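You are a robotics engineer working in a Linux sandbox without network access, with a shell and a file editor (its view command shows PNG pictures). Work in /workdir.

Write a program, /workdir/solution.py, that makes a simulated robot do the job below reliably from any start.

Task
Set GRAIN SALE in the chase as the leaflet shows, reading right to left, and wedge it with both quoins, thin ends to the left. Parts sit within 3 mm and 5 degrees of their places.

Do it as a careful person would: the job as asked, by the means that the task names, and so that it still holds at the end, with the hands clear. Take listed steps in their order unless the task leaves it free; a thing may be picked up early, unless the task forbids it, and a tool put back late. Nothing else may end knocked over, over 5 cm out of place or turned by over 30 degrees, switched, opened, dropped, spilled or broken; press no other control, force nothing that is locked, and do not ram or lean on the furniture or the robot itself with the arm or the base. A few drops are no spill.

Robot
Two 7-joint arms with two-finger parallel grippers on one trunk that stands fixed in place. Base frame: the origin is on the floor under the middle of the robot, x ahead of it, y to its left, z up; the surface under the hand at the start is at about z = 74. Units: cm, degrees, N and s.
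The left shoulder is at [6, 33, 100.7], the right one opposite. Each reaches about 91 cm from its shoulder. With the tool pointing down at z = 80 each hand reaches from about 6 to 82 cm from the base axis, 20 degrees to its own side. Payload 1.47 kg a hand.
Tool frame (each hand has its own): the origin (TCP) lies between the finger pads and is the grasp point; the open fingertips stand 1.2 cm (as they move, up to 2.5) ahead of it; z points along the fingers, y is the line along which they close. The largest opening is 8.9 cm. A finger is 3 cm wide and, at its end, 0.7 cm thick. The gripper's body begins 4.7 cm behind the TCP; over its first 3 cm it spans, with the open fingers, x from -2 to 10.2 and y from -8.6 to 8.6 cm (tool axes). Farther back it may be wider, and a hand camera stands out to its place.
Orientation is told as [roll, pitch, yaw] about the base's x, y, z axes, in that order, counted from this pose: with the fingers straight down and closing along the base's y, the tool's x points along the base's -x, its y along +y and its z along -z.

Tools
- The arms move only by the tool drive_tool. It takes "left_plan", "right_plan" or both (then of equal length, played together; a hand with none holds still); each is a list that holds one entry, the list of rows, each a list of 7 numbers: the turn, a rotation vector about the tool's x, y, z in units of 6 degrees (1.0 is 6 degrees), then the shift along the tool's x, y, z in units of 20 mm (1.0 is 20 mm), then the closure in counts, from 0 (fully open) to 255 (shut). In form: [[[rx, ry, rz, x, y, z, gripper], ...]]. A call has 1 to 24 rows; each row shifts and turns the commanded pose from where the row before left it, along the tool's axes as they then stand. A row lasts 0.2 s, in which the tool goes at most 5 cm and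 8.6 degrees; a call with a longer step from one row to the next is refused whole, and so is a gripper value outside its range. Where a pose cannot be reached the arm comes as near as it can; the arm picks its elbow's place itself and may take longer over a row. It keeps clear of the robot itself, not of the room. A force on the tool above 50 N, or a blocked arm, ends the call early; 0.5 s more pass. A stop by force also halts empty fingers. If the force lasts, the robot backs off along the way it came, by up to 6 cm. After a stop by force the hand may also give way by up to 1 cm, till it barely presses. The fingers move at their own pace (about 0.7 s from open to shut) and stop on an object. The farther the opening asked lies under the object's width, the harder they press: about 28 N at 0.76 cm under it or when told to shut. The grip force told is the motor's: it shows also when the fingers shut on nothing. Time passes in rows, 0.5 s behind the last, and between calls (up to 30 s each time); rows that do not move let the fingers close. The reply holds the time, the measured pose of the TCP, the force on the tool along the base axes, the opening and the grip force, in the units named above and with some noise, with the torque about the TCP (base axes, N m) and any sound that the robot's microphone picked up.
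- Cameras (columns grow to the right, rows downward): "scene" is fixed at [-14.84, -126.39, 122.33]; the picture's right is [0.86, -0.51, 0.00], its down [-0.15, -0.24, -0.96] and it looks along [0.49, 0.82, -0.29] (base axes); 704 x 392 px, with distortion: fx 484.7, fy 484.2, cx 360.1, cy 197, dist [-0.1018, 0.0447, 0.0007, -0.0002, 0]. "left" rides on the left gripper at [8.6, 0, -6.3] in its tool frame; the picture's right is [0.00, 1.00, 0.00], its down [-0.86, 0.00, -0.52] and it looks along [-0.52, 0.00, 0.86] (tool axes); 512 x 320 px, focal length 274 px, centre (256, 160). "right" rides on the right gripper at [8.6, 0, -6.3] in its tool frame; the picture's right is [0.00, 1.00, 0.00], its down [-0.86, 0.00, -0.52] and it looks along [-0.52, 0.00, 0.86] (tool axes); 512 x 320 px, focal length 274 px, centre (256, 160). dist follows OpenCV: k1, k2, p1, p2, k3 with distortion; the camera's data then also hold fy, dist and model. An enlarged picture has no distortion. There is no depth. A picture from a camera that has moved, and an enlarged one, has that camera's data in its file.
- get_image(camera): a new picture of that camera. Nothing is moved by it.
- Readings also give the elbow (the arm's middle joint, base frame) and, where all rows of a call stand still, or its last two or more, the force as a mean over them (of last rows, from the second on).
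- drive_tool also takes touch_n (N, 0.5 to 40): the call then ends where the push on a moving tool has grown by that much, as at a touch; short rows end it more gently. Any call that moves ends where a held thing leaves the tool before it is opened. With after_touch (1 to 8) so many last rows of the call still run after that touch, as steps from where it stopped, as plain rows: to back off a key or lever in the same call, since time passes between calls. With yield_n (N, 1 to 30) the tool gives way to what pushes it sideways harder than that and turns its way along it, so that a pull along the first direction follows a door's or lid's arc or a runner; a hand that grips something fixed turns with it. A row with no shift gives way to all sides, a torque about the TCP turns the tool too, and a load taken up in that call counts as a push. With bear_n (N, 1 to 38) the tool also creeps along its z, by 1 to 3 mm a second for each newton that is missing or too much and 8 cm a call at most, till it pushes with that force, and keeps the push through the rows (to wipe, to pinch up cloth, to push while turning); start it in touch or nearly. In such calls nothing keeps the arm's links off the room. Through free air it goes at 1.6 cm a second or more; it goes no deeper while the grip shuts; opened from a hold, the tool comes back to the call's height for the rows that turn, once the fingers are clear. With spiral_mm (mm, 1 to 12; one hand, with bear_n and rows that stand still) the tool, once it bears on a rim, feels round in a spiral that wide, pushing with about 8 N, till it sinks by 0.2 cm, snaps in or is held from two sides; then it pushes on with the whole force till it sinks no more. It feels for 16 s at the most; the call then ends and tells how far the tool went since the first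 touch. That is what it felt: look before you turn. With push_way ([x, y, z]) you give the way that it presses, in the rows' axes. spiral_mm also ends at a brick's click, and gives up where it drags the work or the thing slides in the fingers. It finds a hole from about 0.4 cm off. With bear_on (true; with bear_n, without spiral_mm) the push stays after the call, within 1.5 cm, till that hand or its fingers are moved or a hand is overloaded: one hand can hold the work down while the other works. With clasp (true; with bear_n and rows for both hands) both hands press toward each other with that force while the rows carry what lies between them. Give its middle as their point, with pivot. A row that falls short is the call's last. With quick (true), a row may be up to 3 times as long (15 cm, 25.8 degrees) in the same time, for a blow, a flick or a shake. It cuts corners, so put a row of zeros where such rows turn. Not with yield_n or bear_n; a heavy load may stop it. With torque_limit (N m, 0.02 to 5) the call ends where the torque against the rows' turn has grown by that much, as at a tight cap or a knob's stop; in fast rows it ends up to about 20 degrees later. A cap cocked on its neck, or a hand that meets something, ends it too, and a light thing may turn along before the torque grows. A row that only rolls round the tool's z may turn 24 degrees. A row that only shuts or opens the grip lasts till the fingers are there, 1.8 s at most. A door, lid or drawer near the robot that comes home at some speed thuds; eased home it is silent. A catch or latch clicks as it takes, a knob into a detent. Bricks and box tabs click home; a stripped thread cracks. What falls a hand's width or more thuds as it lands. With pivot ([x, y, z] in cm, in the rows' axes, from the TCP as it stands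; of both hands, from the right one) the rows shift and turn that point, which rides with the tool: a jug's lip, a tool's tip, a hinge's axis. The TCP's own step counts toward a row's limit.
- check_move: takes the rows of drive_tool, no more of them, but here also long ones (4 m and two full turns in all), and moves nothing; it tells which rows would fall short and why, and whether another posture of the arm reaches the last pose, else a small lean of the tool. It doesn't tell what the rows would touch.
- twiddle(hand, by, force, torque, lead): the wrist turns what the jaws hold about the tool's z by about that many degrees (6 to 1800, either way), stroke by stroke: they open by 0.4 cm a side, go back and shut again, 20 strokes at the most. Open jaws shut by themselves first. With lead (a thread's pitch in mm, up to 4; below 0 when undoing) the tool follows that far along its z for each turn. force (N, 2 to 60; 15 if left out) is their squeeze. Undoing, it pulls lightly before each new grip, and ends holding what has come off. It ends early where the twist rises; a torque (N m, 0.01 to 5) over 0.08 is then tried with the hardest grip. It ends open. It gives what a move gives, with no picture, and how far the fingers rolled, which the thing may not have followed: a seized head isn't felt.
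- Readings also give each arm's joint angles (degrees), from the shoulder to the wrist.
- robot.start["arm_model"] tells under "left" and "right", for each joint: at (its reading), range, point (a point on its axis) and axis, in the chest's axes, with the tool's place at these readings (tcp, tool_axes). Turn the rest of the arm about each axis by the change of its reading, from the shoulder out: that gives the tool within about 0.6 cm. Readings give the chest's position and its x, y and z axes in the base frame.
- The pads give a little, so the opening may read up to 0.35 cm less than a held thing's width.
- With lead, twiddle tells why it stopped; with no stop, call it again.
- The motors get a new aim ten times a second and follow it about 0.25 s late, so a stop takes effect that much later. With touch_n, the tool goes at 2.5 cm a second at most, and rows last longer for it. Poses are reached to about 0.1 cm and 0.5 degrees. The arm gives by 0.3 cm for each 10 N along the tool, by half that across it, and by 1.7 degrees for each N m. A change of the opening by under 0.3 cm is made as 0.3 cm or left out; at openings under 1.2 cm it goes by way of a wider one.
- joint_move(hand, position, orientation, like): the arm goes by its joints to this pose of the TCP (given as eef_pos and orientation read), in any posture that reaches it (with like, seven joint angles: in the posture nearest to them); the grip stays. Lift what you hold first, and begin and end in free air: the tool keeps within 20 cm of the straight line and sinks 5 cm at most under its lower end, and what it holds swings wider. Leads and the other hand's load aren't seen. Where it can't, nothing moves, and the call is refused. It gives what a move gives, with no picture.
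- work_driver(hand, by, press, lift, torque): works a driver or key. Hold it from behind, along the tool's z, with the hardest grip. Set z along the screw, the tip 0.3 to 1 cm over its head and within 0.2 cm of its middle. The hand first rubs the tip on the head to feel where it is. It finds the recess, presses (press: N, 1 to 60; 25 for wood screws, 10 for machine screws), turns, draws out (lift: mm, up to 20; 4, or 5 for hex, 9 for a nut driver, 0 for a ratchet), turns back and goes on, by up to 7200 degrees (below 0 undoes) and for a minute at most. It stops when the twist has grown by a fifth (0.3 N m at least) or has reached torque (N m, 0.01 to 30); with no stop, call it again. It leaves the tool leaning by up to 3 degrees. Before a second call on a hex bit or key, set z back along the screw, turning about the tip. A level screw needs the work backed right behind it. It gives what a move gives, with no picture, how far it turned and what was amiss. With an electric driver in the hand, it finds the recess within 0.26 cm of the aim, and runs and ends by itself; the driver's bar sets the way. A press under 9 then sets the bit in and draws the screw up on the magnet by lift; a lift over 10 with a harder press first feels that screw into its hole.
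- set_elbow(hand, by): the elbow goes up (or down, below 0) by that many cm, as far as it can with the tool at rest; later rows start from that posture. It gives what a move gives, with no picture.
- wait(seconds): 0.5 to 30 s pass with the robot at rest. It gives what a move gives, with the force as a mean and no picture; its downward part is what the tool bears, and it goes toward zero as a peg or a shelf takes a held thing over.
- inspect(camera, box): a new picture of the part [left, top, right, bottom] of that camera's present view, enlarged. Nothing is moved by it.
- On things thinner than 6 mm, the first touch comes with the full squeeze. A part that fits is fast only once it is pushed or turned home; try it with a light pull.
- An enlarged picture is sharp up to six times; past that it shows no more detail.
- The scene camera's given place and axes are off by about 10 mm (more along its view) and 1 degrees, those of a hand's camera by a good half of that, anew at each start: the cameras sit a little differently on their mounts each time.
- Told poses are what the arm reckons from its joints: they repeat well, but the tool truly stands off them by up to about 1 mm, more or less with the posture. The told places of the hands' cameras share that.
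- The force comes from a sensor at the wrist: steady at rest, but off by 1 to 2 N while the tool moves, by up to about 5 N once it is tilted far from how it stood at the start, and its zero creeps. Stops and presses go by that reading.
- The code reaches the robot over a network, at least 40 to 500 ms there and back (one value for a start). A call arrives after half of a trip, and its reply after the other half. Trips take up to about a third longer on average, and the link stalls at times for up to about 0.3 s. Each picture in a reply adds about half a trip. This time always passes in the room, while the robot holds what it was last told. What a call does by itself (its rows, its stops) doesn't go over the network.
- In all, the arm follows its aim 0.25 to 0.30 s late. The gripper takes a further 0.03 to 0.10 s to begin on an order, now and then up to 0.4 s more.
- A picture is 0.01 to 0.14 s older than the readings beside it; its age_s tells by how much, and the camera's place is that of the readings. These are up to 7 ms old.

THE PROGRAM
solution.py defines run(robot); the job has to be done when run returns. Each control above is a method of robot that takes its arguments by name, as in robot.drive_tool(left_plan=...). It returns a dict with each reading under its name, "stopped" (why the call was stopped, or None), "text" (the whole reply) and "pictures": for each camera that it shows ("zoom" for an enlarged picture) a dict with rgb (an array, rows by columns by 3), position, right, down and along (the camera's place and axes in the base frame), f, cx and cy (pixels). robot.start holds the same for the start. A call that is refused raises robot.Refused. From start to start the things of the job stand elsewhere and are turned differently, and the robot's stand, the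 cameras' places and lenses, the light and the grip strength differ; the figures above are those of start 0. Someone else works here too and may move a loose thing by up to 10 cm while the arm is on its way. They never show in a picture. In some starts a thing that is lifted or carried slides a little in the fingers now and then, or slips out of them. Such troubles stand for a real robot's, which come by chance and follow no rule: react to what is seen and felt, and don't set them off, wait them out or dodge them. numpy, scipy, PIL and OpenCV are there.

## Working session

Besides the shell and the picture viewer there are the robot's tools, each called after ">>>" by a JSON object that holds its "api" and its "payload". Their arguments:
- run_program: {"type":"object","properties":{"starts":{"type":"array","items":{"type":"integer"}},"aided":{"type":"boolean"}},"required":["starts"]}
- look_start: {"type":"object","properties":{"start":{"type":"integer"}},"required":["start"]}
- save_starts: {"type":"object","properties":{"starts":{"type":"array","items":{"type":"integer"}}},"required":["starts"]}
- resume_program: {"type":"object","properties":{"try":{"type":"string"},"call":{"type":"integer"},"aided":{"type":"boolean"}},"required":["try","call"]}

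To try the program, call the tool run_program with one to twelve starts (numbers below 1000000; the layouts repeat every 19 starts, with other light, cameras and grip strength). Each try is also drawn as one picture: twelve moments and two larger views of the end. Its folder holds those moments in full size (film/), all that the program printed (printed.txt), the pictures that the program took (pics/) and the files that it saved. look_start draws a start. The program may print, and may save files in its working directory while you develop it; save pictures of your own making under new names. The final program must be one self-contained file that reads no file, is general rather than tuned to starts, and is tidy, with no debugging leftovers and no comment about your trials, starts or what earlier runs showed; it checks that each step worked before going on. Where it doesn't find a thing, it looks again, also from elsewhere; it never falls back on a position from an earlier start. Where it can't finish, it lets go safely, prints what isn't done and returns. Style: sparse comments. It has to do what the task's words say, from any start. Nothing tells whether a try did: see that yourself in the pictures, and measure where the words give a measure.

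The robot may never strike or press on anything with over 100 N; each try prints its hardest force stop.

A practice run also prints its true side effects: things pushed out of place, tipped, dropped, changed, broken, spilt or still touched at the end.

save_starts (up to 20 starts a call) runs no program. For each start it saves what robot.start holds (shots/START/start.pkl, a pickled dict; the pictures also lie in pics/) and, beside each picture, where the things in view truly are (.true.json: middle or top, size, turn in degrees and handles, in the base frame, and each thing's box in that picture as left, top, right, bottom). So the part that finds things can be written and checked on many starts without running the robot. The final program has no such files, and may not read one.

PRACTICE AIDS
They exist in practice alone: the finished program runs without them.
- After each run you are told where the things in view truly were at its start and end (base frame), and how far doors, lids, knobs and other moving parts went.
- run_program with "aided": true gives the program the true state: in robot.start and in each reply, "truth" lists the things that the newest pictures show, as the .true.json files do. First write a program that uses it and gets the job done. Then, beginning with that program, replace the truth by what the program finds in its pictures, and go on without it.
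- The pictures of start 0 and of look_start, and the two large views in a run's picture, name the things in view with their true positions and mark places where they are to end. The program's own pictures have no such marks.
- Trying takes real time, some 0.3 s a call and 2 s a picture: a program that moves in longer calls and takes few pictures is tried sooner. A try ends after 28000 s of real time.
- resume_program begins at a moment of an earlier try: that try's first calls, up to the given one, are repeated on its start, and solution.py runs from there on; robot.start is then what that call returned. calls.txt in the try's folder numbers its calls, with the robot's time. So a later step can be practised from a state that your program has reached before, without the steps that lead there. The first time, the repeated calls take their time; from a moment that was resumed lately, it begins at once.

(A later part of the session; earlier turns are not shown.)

```bash
cd /workdir; cat dev/s2_view.py
```

```text
def sample(image, pixels):
    return cv2.remap(image, np.float32(pixels), None, cv2.INTER_CUBIC,
                     borderMode=cv2.BORDER_REPLICATE)


def tones(rgb):
    log = np.log(rgb + 4)
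    return np.dstack([log[..., 0] - log[..., 1], log[..., 2] - log[..., 1], log[..., 1]])


def table_tones(rgb, otherwise):
    """The tones of the green table, where a picture shows enough of it."""
    pixels = tones(rgb)[rgb.max(2) > 45]
    pixels = pixels[(pixels[:, 0] + pixels[:, 1] < -0.15) & (pixels[:, 0] < 0.02)]
    counts, reds, blues = np.histogram2d(*pixels[:, :2].T, 40, [[-0.6, 0.2]] * 2)
    i, j = np.unravel_index(cv2.blur(counts, (3, 3)).argmax(), counts.shape)
    pixels = pixels[norm(pixels[:, :2] - (reds[i], blues[j]), axis=1) < 0.07]
    return np.median(pixels, axis=0) if len(pixels) > 3000 else otherwise


class Colours:
    """A picture's colours, counted from the table's so that a colour cast drops out."""

    def __init__(self, rgb, table):
        red, blue, light = np.moveaxis(tones(rgb) - table, 2, 0)
        self.lit, self.warmth = rgb.max(2) > 45, np.float32(red - blue)
        self.table = self.lit & (np.hypot(red, blue) < 0.09)
        self.grey = self.lit & (np.hypot(red - 0.17, blue - 0.15) < 0.07)
        self.white = (np.hypot(red - 0.2, blue - 0.11) < 0.11) & (light > 0.0)
        self.red = self.lit & (red > 0.75)
        self.green = (red < -0.11) & (light > -1.6)
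        self.bright = light > -0.55
        self.brown = (rgb.max(2) > 18) & (self.warmth > 0.16) & (red > 0.14) & (red < 0.7)
        self.wood = self.brown & self.lit & (self.warmth > 0.22)
        self.face = self.wood & self.bright

    def of(self, name):
        return {"red quoin": self.red, "green quoin": self.green}.get(name, self.wood)


class View:
    """A hand camera's picture; `mount` is the camera's pose in the tool frame."""

    def __init__(self, picture, mount, tool, opening, table):
        self.f, self.centre = picture["f"], np.array([picture["cx"], picture["cy"]], float)
        self.rgb = cv2.GaussianBlur(np.float32(picture["rgb"]), (0, 0), 0.7)
        self.slopes = [cv2.Sobel(self.rgb, -1, dx, 1 - dx, scale=1 / 8) for dx in (1, 0)]
        self.table = table if self.f > 400 else table_tones(self.rgb, table)
        self.colours = Colours(self.rgb, self.table)
        self.tool, self.pose = tool, tool @ mount
        tip, inner = tip_length(opening) + 0.1, opening / 2 - 0.05
        fingers = [solid(box(-1.65, 1.65, *sorted((side * inner, side * (inner + thick)))), -7, end)
                   for side in (1, -1) for thick, end in ((0.9, tip), (1.6, tip - 0.6), (3, -1))]
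        self.fingers = np.array(fingers) @ inv(tool)

    def project(self, points):
        p = (points - self.pose[:3, 3]) @ self.pose[:3, :3]
        return p[..., :2] / np.maximum(p[..., 2:], 1e-3) * self.f + self.centre - 0.5

    def rays(self, pixels):
        rays = np.c_[(pixels + 0.5 - self.centre) / self.f, np.ones(len(pixels))]
        return rays @ self.pose[:3, :3].T

    def on_plane(self, pixels, z):
        rays = self.rays(pixels)
        return self.pose[:3, 3] + rays * (z - self.pose[2, 3]) / np.minimum(rays[:, 2:], -1e-3)

    def sees(self, points, things=()):
        """Which points are in the picture and hidden neither by a finger nor by a thing."""
        solids = np.concatenate([self.fingers] + [thing.solids() for thing in things])
        here = solids[..., :3] @ points.T + solids[..., 3:] + 0.02
        there = (solids @ self.pose[:, 3])[..., None] + 0.02
        with np.errstate(divide="ignore", invalid="ignore"):
            cross = here / (here - there)
        enter = np.where(here > 0, np.where(there > 0, 2, cross), 0).max(1)
        leave = np.where(there > 0, np.where(here > 0, -1, cross), 1).min(1)
        pixels = self.project(points)
        inside = ((pixels > 3) & (pixels < np.array(self.rgb.shape[1::-1]) - 4)).all(1)
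        return inside & ~(enter < leave).any(0)

    def cover(self, points):
        mask = np.zeros(self.rgb.shape[:2], np.uint8)
        pixels = np.int32(np.rint(self.project(points)).clip(-20000, 20000))
        return cv2.fillConvexPoly(mask, cv2.convexHull(pixels), 1) > 0

    def share(self, mask, points, things=()):
        columns, rows = np.int32(np.rint(self.project(points[self.sees(points, things)]))).T
        return mask[rows, columns].mean() if len(rows) else 0.0


class Edges:
    """The edge points of a part that a view can show, to be matched with the picture."""

    def __init__(self, view, part, others=()):
        rows, pose = part.shape.samples, part.pose
        ray = moved(inv(pose), view.pose[:3, 3]) - rows[:, :3]
        outline = (ray * rows[:, 6:9]).sum(1) * (ray * rows[:, 9:12]).sum(1) < 0
        rows = rows[outline | (rows[:, 12] >= 0)]
        rows = rows[view.sees(moved(pose, rows[:, :3]), [part, *others])]
        self.view, self.points, self.sign = view, rows[:, :3], rows[:, 12]
        here = self.pixels(pose)
        along = unit(view.project(moved(pose, self.points + 0.05 * rows[:, 3:6])) - here)
        out = np.where(self.sign[:, None] > 0, rows[:, 6:9], rows[:, 6:9] + rows[:, 9:12])
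        out = view.project(moved(pose, self.points + 0.05 * out)) - here
        self.normal = along[:, ::-1] * (1, -1)
        self.normal *= np.where((self.normal * out).sum(1, keepdims=True) < 0, -1, 1)
        near = np.abs(np.subtract.outer(*[np.arange(len(rows))] * 2)) <= 1
        self.blend = np.float32(near & np.equal.outer(rows[:, 13], rows[:, 13]))
        self.blend /= np.maximum(self.blend.sum(1, keepdims=True), 1)

    def pixels(self, pose):
        return self.view.project(moved(pose, self.points))

    def profile(self, pose, steps):
        if not len(self.points):
            return np.zeros((0, len(steps)))
        line = self.pixels(pose)[:, None] + steps[:, None] * self.normal[:, None]
        slope = sum(sample(image, line) * self.normal[:, None, i:i + 1]
                    for i, image in enumerate(self.view.slopes))
        slope = np.tensordot(self.blend, slope, 1)
        signed = self.sign[:, None] * (slope @ (-1.0, -0.55, -0.15))
        return np.where(self.sign[:, None] == 0, norm(slope, axis=2), signed.clip(0))

    def match(self, pose, reach):
        steps = np.arange(-1.5 * reach - 1, 1.5 * reach + 1.1, 0.5)
        power = self.profile(pose, steps)
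        left, mid, right = power[:, :-2], power[:, 1:-1], power[:, 2:]
        merit = np.sqrt(mid) * np.exp(-0.5 * (steps[1:-1] / reach) ** 2)
        merit *= (mid > left) & (mid >= right)
        best = np.arange(len(power)), merit.argmax(1)
        bend = np.minimum(left[best] - 2 * mid[best] + right[best], -1e-6)
        offset = steps[1:-1][best[1]] + np.clip(0.25 * (left[best] - right[best]) / bend, -0.5, 0.5)
        self.target = self.pixels(pose) + offset[:, None] * self.normal
        self.weight = np.clip((mid[best] - 2) / 6, 0, 1) * (merit[best] > 0)

    def misses(self, pose):
        return ((self.pixels(pose) - self.target) * self.normal).sum(1)


def refine(groups, place, count, reaches):
    """Robust fit of `count` numbers; place(numbers) gives the pose of the groups of edges."""
    numbers = np.zeros(count)

    def misses(values):
        pose = place(values)
        return np.concatenate([group.misses(pose) for group in groups])

    for reach, rematch in reaches:
        for group in groups if rematch else ():
            group.match(place(numbers), reach)
        strength = np.concatenate([group.weight for group in groups])
        miss = misses(numbers)
        slopes = np.array([misses(numbers + step) - miss for step in np.eye(count) * 0.01]).T * 100
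        change = np.zeros(count)
        for scale in (reach, reach / 2, reach / 3):
            weight = strength / (1 + ((miss + slopes @ change) / scale) ** 2) ** 2
            change = -np.linalg.solve(slopes.T * weight @ slopes + np.eye(count),
                                      slopes.T * weight @ miss + numbers)
        numbers = numbers + change
    return numbers, strength * np.exp(-0.5 * (misses(numbers) / 0.9) ** 2)


def ways(x=0, y=0, z=0, about_x=0, about_y=0, about_z=0):
    """The ways that a thing may be off, along its own axes, each as far as it may be."""
    rows = np.diag([x, y, z, about_x, about_y, about_z]).astype(float)
    return rows[rows.any(1)]


def nudged(pose, change):
    return pose @ rigid(change[:3], change[3:])


def search(view, part, spans, others):
    edges, pose = Edges(view, part, others), part.pose
    if len(edges.points) < 10:
        return pose
    here = edges.pixels(pose)
    slopes = np.array([((edges.pixels(nudged(pose, span / 50)) - here) * edges.normal).sum(1) * 50
                       for span in spans])
    counts = np.clip(np.ceil(np.abs(slopes).max(1) / 3), 1, 10 if len(spans) < 5 else 1)
    tries = np.meshgrid(*[np.linspace(-1, 1, 2 * int(count) + 1) for count in counts])
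    tries = np.reshape(tries, (len(spans), -1)).T
    far = int(np.abs(slopes).sum(0).max()) + 2
    power = edges.profile(pose, np.arange(-far, far + 1.0))
    power = cv2.dilate(power / (power + 8), np.ones((1, 3)))
    some = np.arange(0, len(power), 1 + len(power) // 200)
    score = power[some, np.rint(tries @ slopes[:, some] + far).astype(int)].mean(1)
    return nudged(pose, tries[np.argmax(score - 0.01 * (tries ** 2).sum(1))] @ spans)


def fit(view, part, spans, others=()):
    """Moves a part onto a picture's edges.

    Returns its pose, the share of the edge points in view that were found, and their number.
    """
    pose = search(view, part, spans, others)
    for reaches in ((3.5, 3, 2.5), (2, 1.5, 1.5)):
        numbers, found = refine([Edges(view, part.at(pose), others)],
                                lambda numbers: nudged(pose, numbers @ spans),
                                len(spans), [(reach, True) for reach in reaches])
        pose = nudged(pose, numbers @ spans)
    return pose, found.sum() / max(len(found), 1), len(found)


def calibrate(views, chase):
    """Fits the camera's mount and the chase's pose to views of the chase from all round."""
    mount, groups = inv(views[0].tool) @ views[0].pose, []
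    for view in views:
        seeming = chase.at(fit(view, chase, ways(2.2, 2.2, 1.2, about_z=3))[0])
        seeming.pose = fit(view, seeming, ways(0.2, 0.2, 0.2, 1, 1, 0.5))[0]
        groups.append(Edges(view, seeming))
        groups[-1].match(seeming.pose, 1.5)

    def place(numbers):
        for view in views:
            view.pose = view.tool @ nudged(mount, numbers[:6])
        return chase.pose @ flat(numbers[6], numbers[7], 0, numbers[8])

    stages = [(r, False) for r in (200, 30, 10, 5)] + [(r, True) for r in (2.5, 2, 1.5, 1.5)]
    numbers, found = refine(groups, place, 9, stages)
    return nudged(mount, numbers[:6]), place(numbers), found.mean()
```

```bash
cd /workdir; cat dev/s3_find.py; grep -n -i -E "open\(|truth|pickle|start [0-9]|trial|debug|print\(" solution.py
```

```text
def blobs(view, mask):
    """Outlines of the patches in a mask that neither the picture's edge nor a finger cuts."""
    mask = cv2.morphologyEx(np.uint8(mask), cv2.MORPH_OPEN, np.ones((2, 2)), anchor=(1, 1))
    contours = cv2.findContours(mask, cv2.RETR_EXTERNAL, cv2.CHAIN_APPROX_NONE)[0]
    outlines = [contour[:, 0] - 0.5 for contour in contours if len(contour) > 12]
    return [outline for outline in outlines if view.sees(view.on_plane(outline, TABLE)).all()]


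def extent(view, blob, z):
    points = view.on_plane(blob, z)[:, :2]
    middle, (length, width), yaw = cv2.minAreaRect(np.float32(points))
    if width > length:
        length, width, yaw = width, length, yaw + 90
    return flat(*middle, z, yaw), length, width


def face_match(view, part):
    """Correlation between a letter's face and the picture, at the best small shift."""
    half = np.array([round(part.shape.size[0] * 5), 25])
    model = np.zeros(2 * half[::-1] * 4 + 4, np.uint8)
    cv2.fillPoly(model, [np.int32(np.rint((outline * 10 + half) * 4 + 1.5))
                         for outline in part.shape.face], 255)
    model = cv2.resize(np.float32(model), None, fx=0.25, fy=0.25, interpolation=cv2.INTER_AREA)
    xs, ys = [np.arange(-n - 3, n + 4) / 10 for n in half]
    pixels = view.project(moved(part.pose, grid(xs, ys, TYPE_HIGH))).reshape(len(ys), len(xs), 2)
    seen = sample(view.rgb, pixels) @ np.float32((2, 0, -1))
    model = cv2.GaussianBlur(model, (0, 0), 0.8)
    return float(cv2.matchTemplate(seen, model, cv2.TM_CCOEFF_NORMED).max())


def top_match(view, part, others=()):
    top = grid(*np.linspace(-0.35, 0.35, 9) * part.shape.size[:, None], part.shape.height + 0.05)
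    top = moved(part.pose, top + part.shape.middle * (1, 1, 0))
    return view.share(view.colours.of(part.name), top, others)


def margin_match(view, part):
    corners = part.shape.corners
    margin = view.cover(moved(part.pose, corners + 0.6 * np.sign(corners) * (1, 1, 0)))
    margin &= cv2.dilate(np.uint8(view.cover(part.corners())), np.ones((5, 5))) == 0
    return view.colours.of(part.name)[margin].sum() / max(margin.sum(), 1)


def judge(view, part, others):
    """Fits a part near its pose; the score is near 1 where it is there."""
    spans = ways(0.7, 0.7, about_z=4 if part.shape.long else 10)
    pose, found, count = fit(view, part, spans, others)
    part = part.at(pose)
    if part.name in FACES:
        looks = face_match(view, part)
    else:
        looks = top_match(view, part) - margin_match(view, part)
    part.score = (found + looks) / 2 * min(1.0, count / 30)
    return part


def distinct(parts):
    """Of findings that take the same room keeps the best, letters first."""
    kept = []
    for part in sorted(parts, key=lambda part: -part.score - 0.15 * (part.name in FACES)):
        if not any(other.holds(part.core()) or part.holds(other.core()) for other in kept):
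            kept.append(part)
    return kept


def find_parts(view, skip, others):
    """The parts that stand upright on the table, leaving out the pixels in `skip`."""
    colours, seeds = view.colours, []
    for blob in blobs(view, colours.face & ~skip):
        middle, length, width = extent(view, blob, TABLE + TYPE_HIGH)
        if 3.8 < length < 6.2 and 0.6 < width < 4.8:
            tries = [Part(name, middle @ flat(0, 0, -TYPE_HIGH, yaw + more))
                     for name in FACES if abs(FACES[name][0] - 0.3 - width) < 1.1
                     for yaw in (90, -90) for more in (-7, 0, 7)]
            tries = sorted([(face_match(view, part), part) for part in tries], key=lambda e: -e[0])
            seeds += [part for match, part in tries[:3] if match > max(0.55, tries[0][0] - 0.08)]
    kinds = ((colours.red, ["red quoin"]), (colours.green, ["green quoin"]),
             (colours.wood, ["long stick", "short stick", "foot stick", "rule", "quad"]))
    for mask, names in kinds:
        for blob in blobs(view, mask & ~skip):
            middle, length, width = extent(view, blob, TABLE + 1.2)
            for name in names:
                x, y = SHAPES[name].size
                if -0.9 < length - max(x, y) < 2.6 and -1.0 < width - min(x, y) < 2.6:
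                    yaws = [0] if name in SYMMETRIC else [0, 180]
                    yaws += [90 + yaw for yaw in yaws] if length - width < 1 else []
                    seeds += [Part(name, middle @ flat(0, 0, -1.2, yaw + 90 * (y > x)))
                              for yaw in yaws]
    return [part for part in (judge(view, seed, others) for seed in seeds) if part.score > 0.72]


def find_chase(views):
    found = []
    for view in views:
        for blob in blobs(view, view.colours.red):
            middle, length, width = extent(view, blob, TABLE + WALL)
            for yaw in (0, 180) if 7 < length < 9.2 and width < 1.8 else ():
                pose = middle @ flat(0, 0, -WALL, yaw) @ flat(0, -INNER_Y - 0.75, 0)
                floor = moved(pose, grid(range(-6, 7, 2), range(-6, 7, 2), FLOOR))
                if view.share(view.colours.table, floor) < 0.15:
                    pose, share, count = fit(view, Part("chase", pose), ways(1, 1, 1.2, about_z=4))
                    pose[2, 3] = TABLE
                    found.append(Part("chase", pose, share * min(1, count / 450)))
    return max([part for part in found if part.score > 0.4], key=lambda p: p.score, default=None)


class Bench:
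    """A map of the table top, the wall behind it, and the leaflet that leans back on it."""

    XS, YS = np.arange(15, 110, 0.5), np.arange(-85, 85, 0.5)
    LEAN, HEIGHT = np.tan(np.radians(28)), 28

    def __init__(self, views):
        points = grid(self.XS, self.YS, TABLE)
        table, white = np.zeros((2, len(points)), bool)
        for view in views:
            seen = view.sees(points)
            columns, rows = np.int32(np.rint(view.project(points[seen]))).T
            table[seen] |= view.colours.table[rows, columns]
            white[seen] |= view.colours.white[rows, columns]
        table = self.largest(table)
        if not table.any():
            raise Failed("the table is not to be seen")
        self.top = np.zeros((len(self.YS), len(self.XS)), np.uint8)
        cv2.fillConvexPoly(self.top, cv2.convexHull(self.cells(points[table])), 1)
        white &= cv2.erode(self.top, np.ones((5, 5))).ravel() > 0
        sheet = points[self.largest(white & ~table), :2]
        self.wall, self.leaflet = points[table, 0].max() + 0.5, None
        if len(sheet) > 100:
            ys = np.unique(sheet[:, 1])
            xs = np.array([sheet[sheet[:, 1] == y, 0].min() for y in ys])
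            lines = [(xs - slope * ys, slope) for slope in np.linspace(-0.6, 0.6, 121)]
            offsets, slope = max(lines, key=lambda e: (e[0] < np.percentile(e[0], 5) + 0.6).sum())
            foot = ys[offsets < np.percentile(offsets, 5) + 1.5]
            y = (foot.min() + foot.max()) / 2
            x = np.percentile(offsets, 20) - 0.25 + slope * y
            self.leaflet = flat(x, y, TABLE, -np.degrees(np.arctan(slope)))
            self.half = np.ptp(foot) / 2 * np.hypot(1, slope) + 0.5

    def largest(self, cells):
        image = np.uint8(cells).reshape(len(self.YS), -1)
        image = cv2.morphologyEx(image, cv2.MORPH_OPEN, np.ones((3, 3)))
        labels = cv2.connectedComponents(cv2.dilate(image, np.ones((3, 3))))[1] * image
        return labels.ravel() == np.bincount(labels.ravel(), minlength=2)[1:].argmax() + 1

    def cells(self, points):
        cells = np.rint((points[:, :2] - (self.XS[0], self.YS[0])) * 2)
        return np.int32(cells.clip(0, (len(self.XS) - 1, len(self.YS) - 1)))

    def read(self, chart, points):
        columns, rows = self.cells(points).T
        return chart[rows, columns]

    def room(self, things):
        """A chart of the distance to the nearest thing or edge."""
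        free, blocks = self.top.copy(), [thing.corners() for thing in things]
        if self.leaflet is not None:
            blocks.append(moved(self.leaflet, at_height(box(-1, 30, -self.half, self.half), 0)))
        for corners in blocks:
            cv2.fillConvexPoly(free, cv2.convexHull(self.cells(corners)), 0)
        return cv2.distanceTransform(free, cv2.DIST_L2, 5) / 2

    def clearance(self, points):
        """The least distance, roughly, from some points to the leaflet or the room's wall."""
        room = self.wall - points[:, 0].max()
        if self.leaflet is None:
            return room
        x, y, z = moved(inv(self.leaflet), points).T
        ahead = (z * self.LEAN - x) / np.hypot(1, self.LEAN)
        return min(room, np.max([ahead, np.abs(y) - self.half, z - self.HEIGHT], axis=0).min())

    def off_table(self, view, wary=False):
        """The pixels that show the leaflet or the room; if wary, also the table's rim."""
        rows, columns = np.indices(view.rgb.shape[:2])[:, ::4, ::4]
        pixels = np.c_[columns.ravel(), rows.ravel()] + 1.5
        points, raised = view.on_plane(pixels, TABLE), view.on_plane(pixels, TABLE + 1)
        mask = self.read(cv2.dilate(self.top, np.ones((3, 3))), raised) == 0
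        if wary:
            mask |= self.read(cv2.erode(self.top, np.ones((3, 3))), points) == 0
        if self.leaflet is not None:
            eye, ends = (moved(inv(self.leaflet), p) for p in (view.pose[:3, 3], points))
            near, far = eye[2] * self.LEAN - eye[0], -ends[:, 0]
            _, y, z = (eye + (ends - eye) * (near / np.maximum(near - far, 1e-6))[:, None]).T
            mask |= (near > 0) & (far < 0) & (np.abs(y) < self.half) & (z < self.HEIGHT)
        mask = np.uint8(mask.reshape(rows.shape))
        return cv2.resize(mask, view.rgb.shape[1::-1], interpolation=cv2.INTER_NEAREST) > 0


def foresee(view, things):
    """The warmth and the depth of each pixel, were there just these things on the table."""
    size = view.rgb.shape[:2]
    rays, eye = view.rays(np.indices(size)[::-1].reshape(2, -1).T), view.pose[:, 3]
    depth = (TABLE - eye[2]) / np.minimum(rays[:, 2], -1e-3)
    warmth = np.zeros(len(rays), np.float32)
    bodies = [(view.fingers, np.arange(len(rays)), np.nan)]
    bodies += [(thing.solids(), np.flatnonzero(view.cover(thing.corners())), thing.shape.warmth)
               for thing in things]
    for solids, where, tone in bodies[::-1]:
        for planes in solids:
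            slope = rays[where] @ planes[:, :3].T + 1e-12
            cross = -(planes @ eye) / slope
            enter = np.where(slope < 0, cross, 0).max(1)
            hit = enter < np.minimum(np.where(slope > 0, cross, np.inf).min(1), depth[where])
            depth[where[hit]], warmth[where[hit]] = enter[hit], tone
    fingers, warmth = np.isnan(warmth).reshape(size), np.nan_to_num(warmth).reshape(size)
    for thing in things:
        outlines = [view.project(moved(thing.pose, at_height(outline, thing.shape.height)))
                    for outline in thing.shape.face]
        if outlines and view.sees(thing.corners()).any():
            cv2.fillPoly(warmth, [np.int32(np.rint(o)) for o in outlines], thing.shape.face_warmth)
    return warmth, depth.reshape(size), fingers


class Clues:
    """What a view shows of a part in any attitude, beside the things known to be there."""

    def __init__(self, view, name, things, bench):
        self.view, self.shape = view, SHAPES[name]
        expected, self.depth, fingers = foresee(view, things)
        self.scale = view.f / np.median(self.depth)
        colours = Colours(cv2.GaussianBlur(view.rgb, (0, 0), 0.8), view.table)
        slack = np.ones((2 * int(0.2 * self.scale) + 3,) * 2)
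        strange = ((colours.warmth > cv2.dilate(expected, slack) + 0.16)
                   | (colours.warmth < cv2.erode(expected, slack) - 0.2) & ~colours.bright)
        body, face = (colours.brown & (np.abs(colours.warmth - tone) < 0.17 + tone / 4)
                      for tone in (self.shape.warmth, self.shape.face_warmth))
        if "quoin" in name:
            body = face = colours.of(name)
            strange = strange | colours.green
        elif name in FACES:
            body &= ~colours.bright
        clear = ~(fingers | bench.off_table(view, wary=True))
        self.signs = (body | face) & strange & clear
        other = np.where(colours.table | colours.grey, -1.0, -0.3 * colours.lit)
        worth = np.where(strange, 1.0, 0.25)
        gains = [np.where(body, worth, other), np.where(body, worth, other)]
        if name in FACES:
            gains[1] = np.where(face, 1.4 * worth, np.where(body, 0.4 * worth, other))
        self.gains = np.array([cv2.GaussianBlur(gain * clear, (0, 0), 0.1 * self.scale)
                               for gain in gains])

    def score(self, poses):
        """For each of many poses, about 1 where the part's whole outline is filled by signs."""
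        skin, eye = self.shape.skin, self.view.pose
        points, areas = (skin[:, i:i + 3] @ poses[:, :3, :3].transpose(0, 2, 1) for i in (0, 3))
        points = points + poses[:, None, :3, 3]
        shown = (areas * unit(eye[:3, 3] - points)).sum(2).clip(0)
        pixels = np.rint(self.view.project(points))
        inside = pixels.clip(0, np.array(self.depth.shape[::-1]) - 1)
        columns, rows = np.int32(inside).transpose(2, 0, 1)
        shown *= (inside == pixels).all(2)
        shown *= (points - eye[:3, 3]) @ eye[:3, 2] < self.depth[rows, columns] + 0.2
        gains = self.gains[np.int32(skin[:, 5] > 0), rows, columns]
        return (shown * gains).sum(1) * 4 / norm(skin[:, 3:], axis=1).sum()

    def offset(self, part, way):
        """How far along a way the signs lie from a part's outline."""
        shifts, gain = np.arange(-3, 3.01, 0.1), self.gains.max(0)
        sums = [gain[self.view.cover(part.corners() + shift * way)].sum() for shift in shifts]
        return shifts[np.argmax(np.array(sums) / self.scale ** 2 - 0.1 * np.abs(shifts))]

    def leads(self):
        """(area, point) for each patch of signs."""
        reach = np.ones((2 * int(0.6 * self.scale) + 1,) * 2)
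        signs = cv2.morphologyEx(np.uint8(self.signs), cv2.MORPH_OPEN, np.ones((3, 3)))
        labels = cv2.connectedComponents(cv2.dilate(signs, reach))[1] * signs
        patches = [np.argwhere(labels == label)[:, ::-1] for label in range(1, labels.max() + 1)]
        leads = []
        for patch in [patch for patch in patches if len(patch) > self.scale ** 2]:
            behind = self.view.rays(patch)[:, 2] * self.depth[patch[:, 1], patch[:, 0]]
            z = self.view.pose[2, 3] + np.median(behind) + 1.5
            leads.append((len(patch) / self.scale ** 2, self.view.on_plane(patch, z).mean(0)))
        return leads


def jolted(poses, middle, shifts, turns):
    middles = poses[:, :3] @ np.r_[middle, 1]
    poses = poses.copy()
    poses[:, :3, :3] = Rotation.from_rotvec(np.radians(turns)).as_matrix() @ poses[:, :3, :3]
    poses[:, :3, 3] = middles + shifts - poses[:, :3, :3] @ middle
    return poses


def locate(clues, part, point):
    """The part near a point where it agrees best with some views' clues: free, and laid flat."""
    shape, chance = part.shape, np.random.default_rng(0)
    length = shape.size.max()

    def rated(poses):
        lowest = (poses[:, 2] @ np.c_[shape.corners, np.ones(8)].T).min(1)
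        poses[:, 2, 3] += (TABLE - lowest).clip(0)
        return poses, np.mean([clue.score(poses) for clue in clues], axis=0)

    def climb(poses, free, sizes):
        for size in sizes:
            steps = chance.normal(size=(len(poses) * 16, 6)) * size * free
            steps[::16] = 0
            steps *= chance.random(steps.shape) < 0.6
            poses, scores = rated(jolted(np.repeat(poses, 16, 0), shape.middle,
                                         steps[:, :3], steps[:, 3:] * 90 / length))
            best = np.argsort(-scores)[:len(scores) // 16]
            poses, scores = poses[best], scores[best]
        return part.at(poses[0]), scores[0]

    found = []
    for rest in [rest for rest in shape.rests if moved(rest, shape.corners)[:, 2].max() < 6]:
        start = part.at(shifted(rest, (0, 0, TABLE)))
        shifts = np.c_[chance.normal(point[:2] - start.middle()[:2], length / 8, (400, 2)),
                       chance.uniform(-1, 3.2, 400).clip(0)]
        turns = chance.uniform(0, 360, (400, 1)) * (0, 0, 1)
        poses, scores = rated(jolted(np.repeat([start.pose], 400, 0), shape.middle, shifts, turns))
        found.append(climb(poses[np.argsort(-scores)[:6]], 1, np.geomspace(0.8, 0.06, 22)))
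    best = max(found, key=lambda entry: entry[1])[0]
    poses = [best.laid(TABLE + level) for level in (0, FLOOR, WALL, FLOOR + TYPE_HIGH)]
    poses.sort(key=lambda pose: norm(part.at(pose).middle() - best.middle()))
    return [best] + [climb(np.array([pose] * 3), (1, 1, 0, 0, 0, 1), np.geomspace(0.5, 0.03, 10))[0]
                     for pose in poses[:2]]


def lookalikes(part):
    """A flat-lying part, and its turns about its middle that fill much the same room."""
    shape, parts = part.shape, []
    for turn in Rotation.create_group("O").as_rotvec(degrees=True):
        turn = rigid(shape.middle, turn) @ rigid(-shape.middle)
        sizes = [np.ptp(moved(pose, shape.corners), axis=0) for pose in (turn, np.eye(4))]
        laid = part.at(part.pose @ turn).laid(part.corners()[:, 2].min())
        if np.abs(sizes[0] - sizes[1]).max() < 0.85 and angle(laid, part.pose @ turn) < 20:
            parts.append(part.at(laid))
    return parts


def polish(views, part, others):
    spans = ways(0.2, 0.2, 0.2, 4, 4, 4)
    for reaches in ((10, 8, 6), (5, 4, 3)):
        numbers, _ = refine([Edges(view, part, others) for view in views],
                            lambda numbers: nudged(part.pose, numbers @ spans), 6,
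                            [(reach * views[0].f / 800, True) for reach in reaches])
        part = part.at(nudged(part.pose, numbers @ spans))
    return part


def refit(views, part, others):
    spans = ways(0.4, 0.4, about_z=5) @ np.kron(np.eye(2), part.pose[:3, :3])
    poses, shares, counts = zip(*[fit(view, part, spans, others) for view in views])
    return Part(part.name, poses[0] if shares[0] > 0.6 else part.pose,
                np.average(shares, weights=np.add(counts, 1e-3)))


2078:                print("The hands are not yet clear:", failure)
2088:        print("Stopped:", failure)
2092:    print("Not in place: " + ", ".join(undone) if undone else "All parts are in their places.")
```

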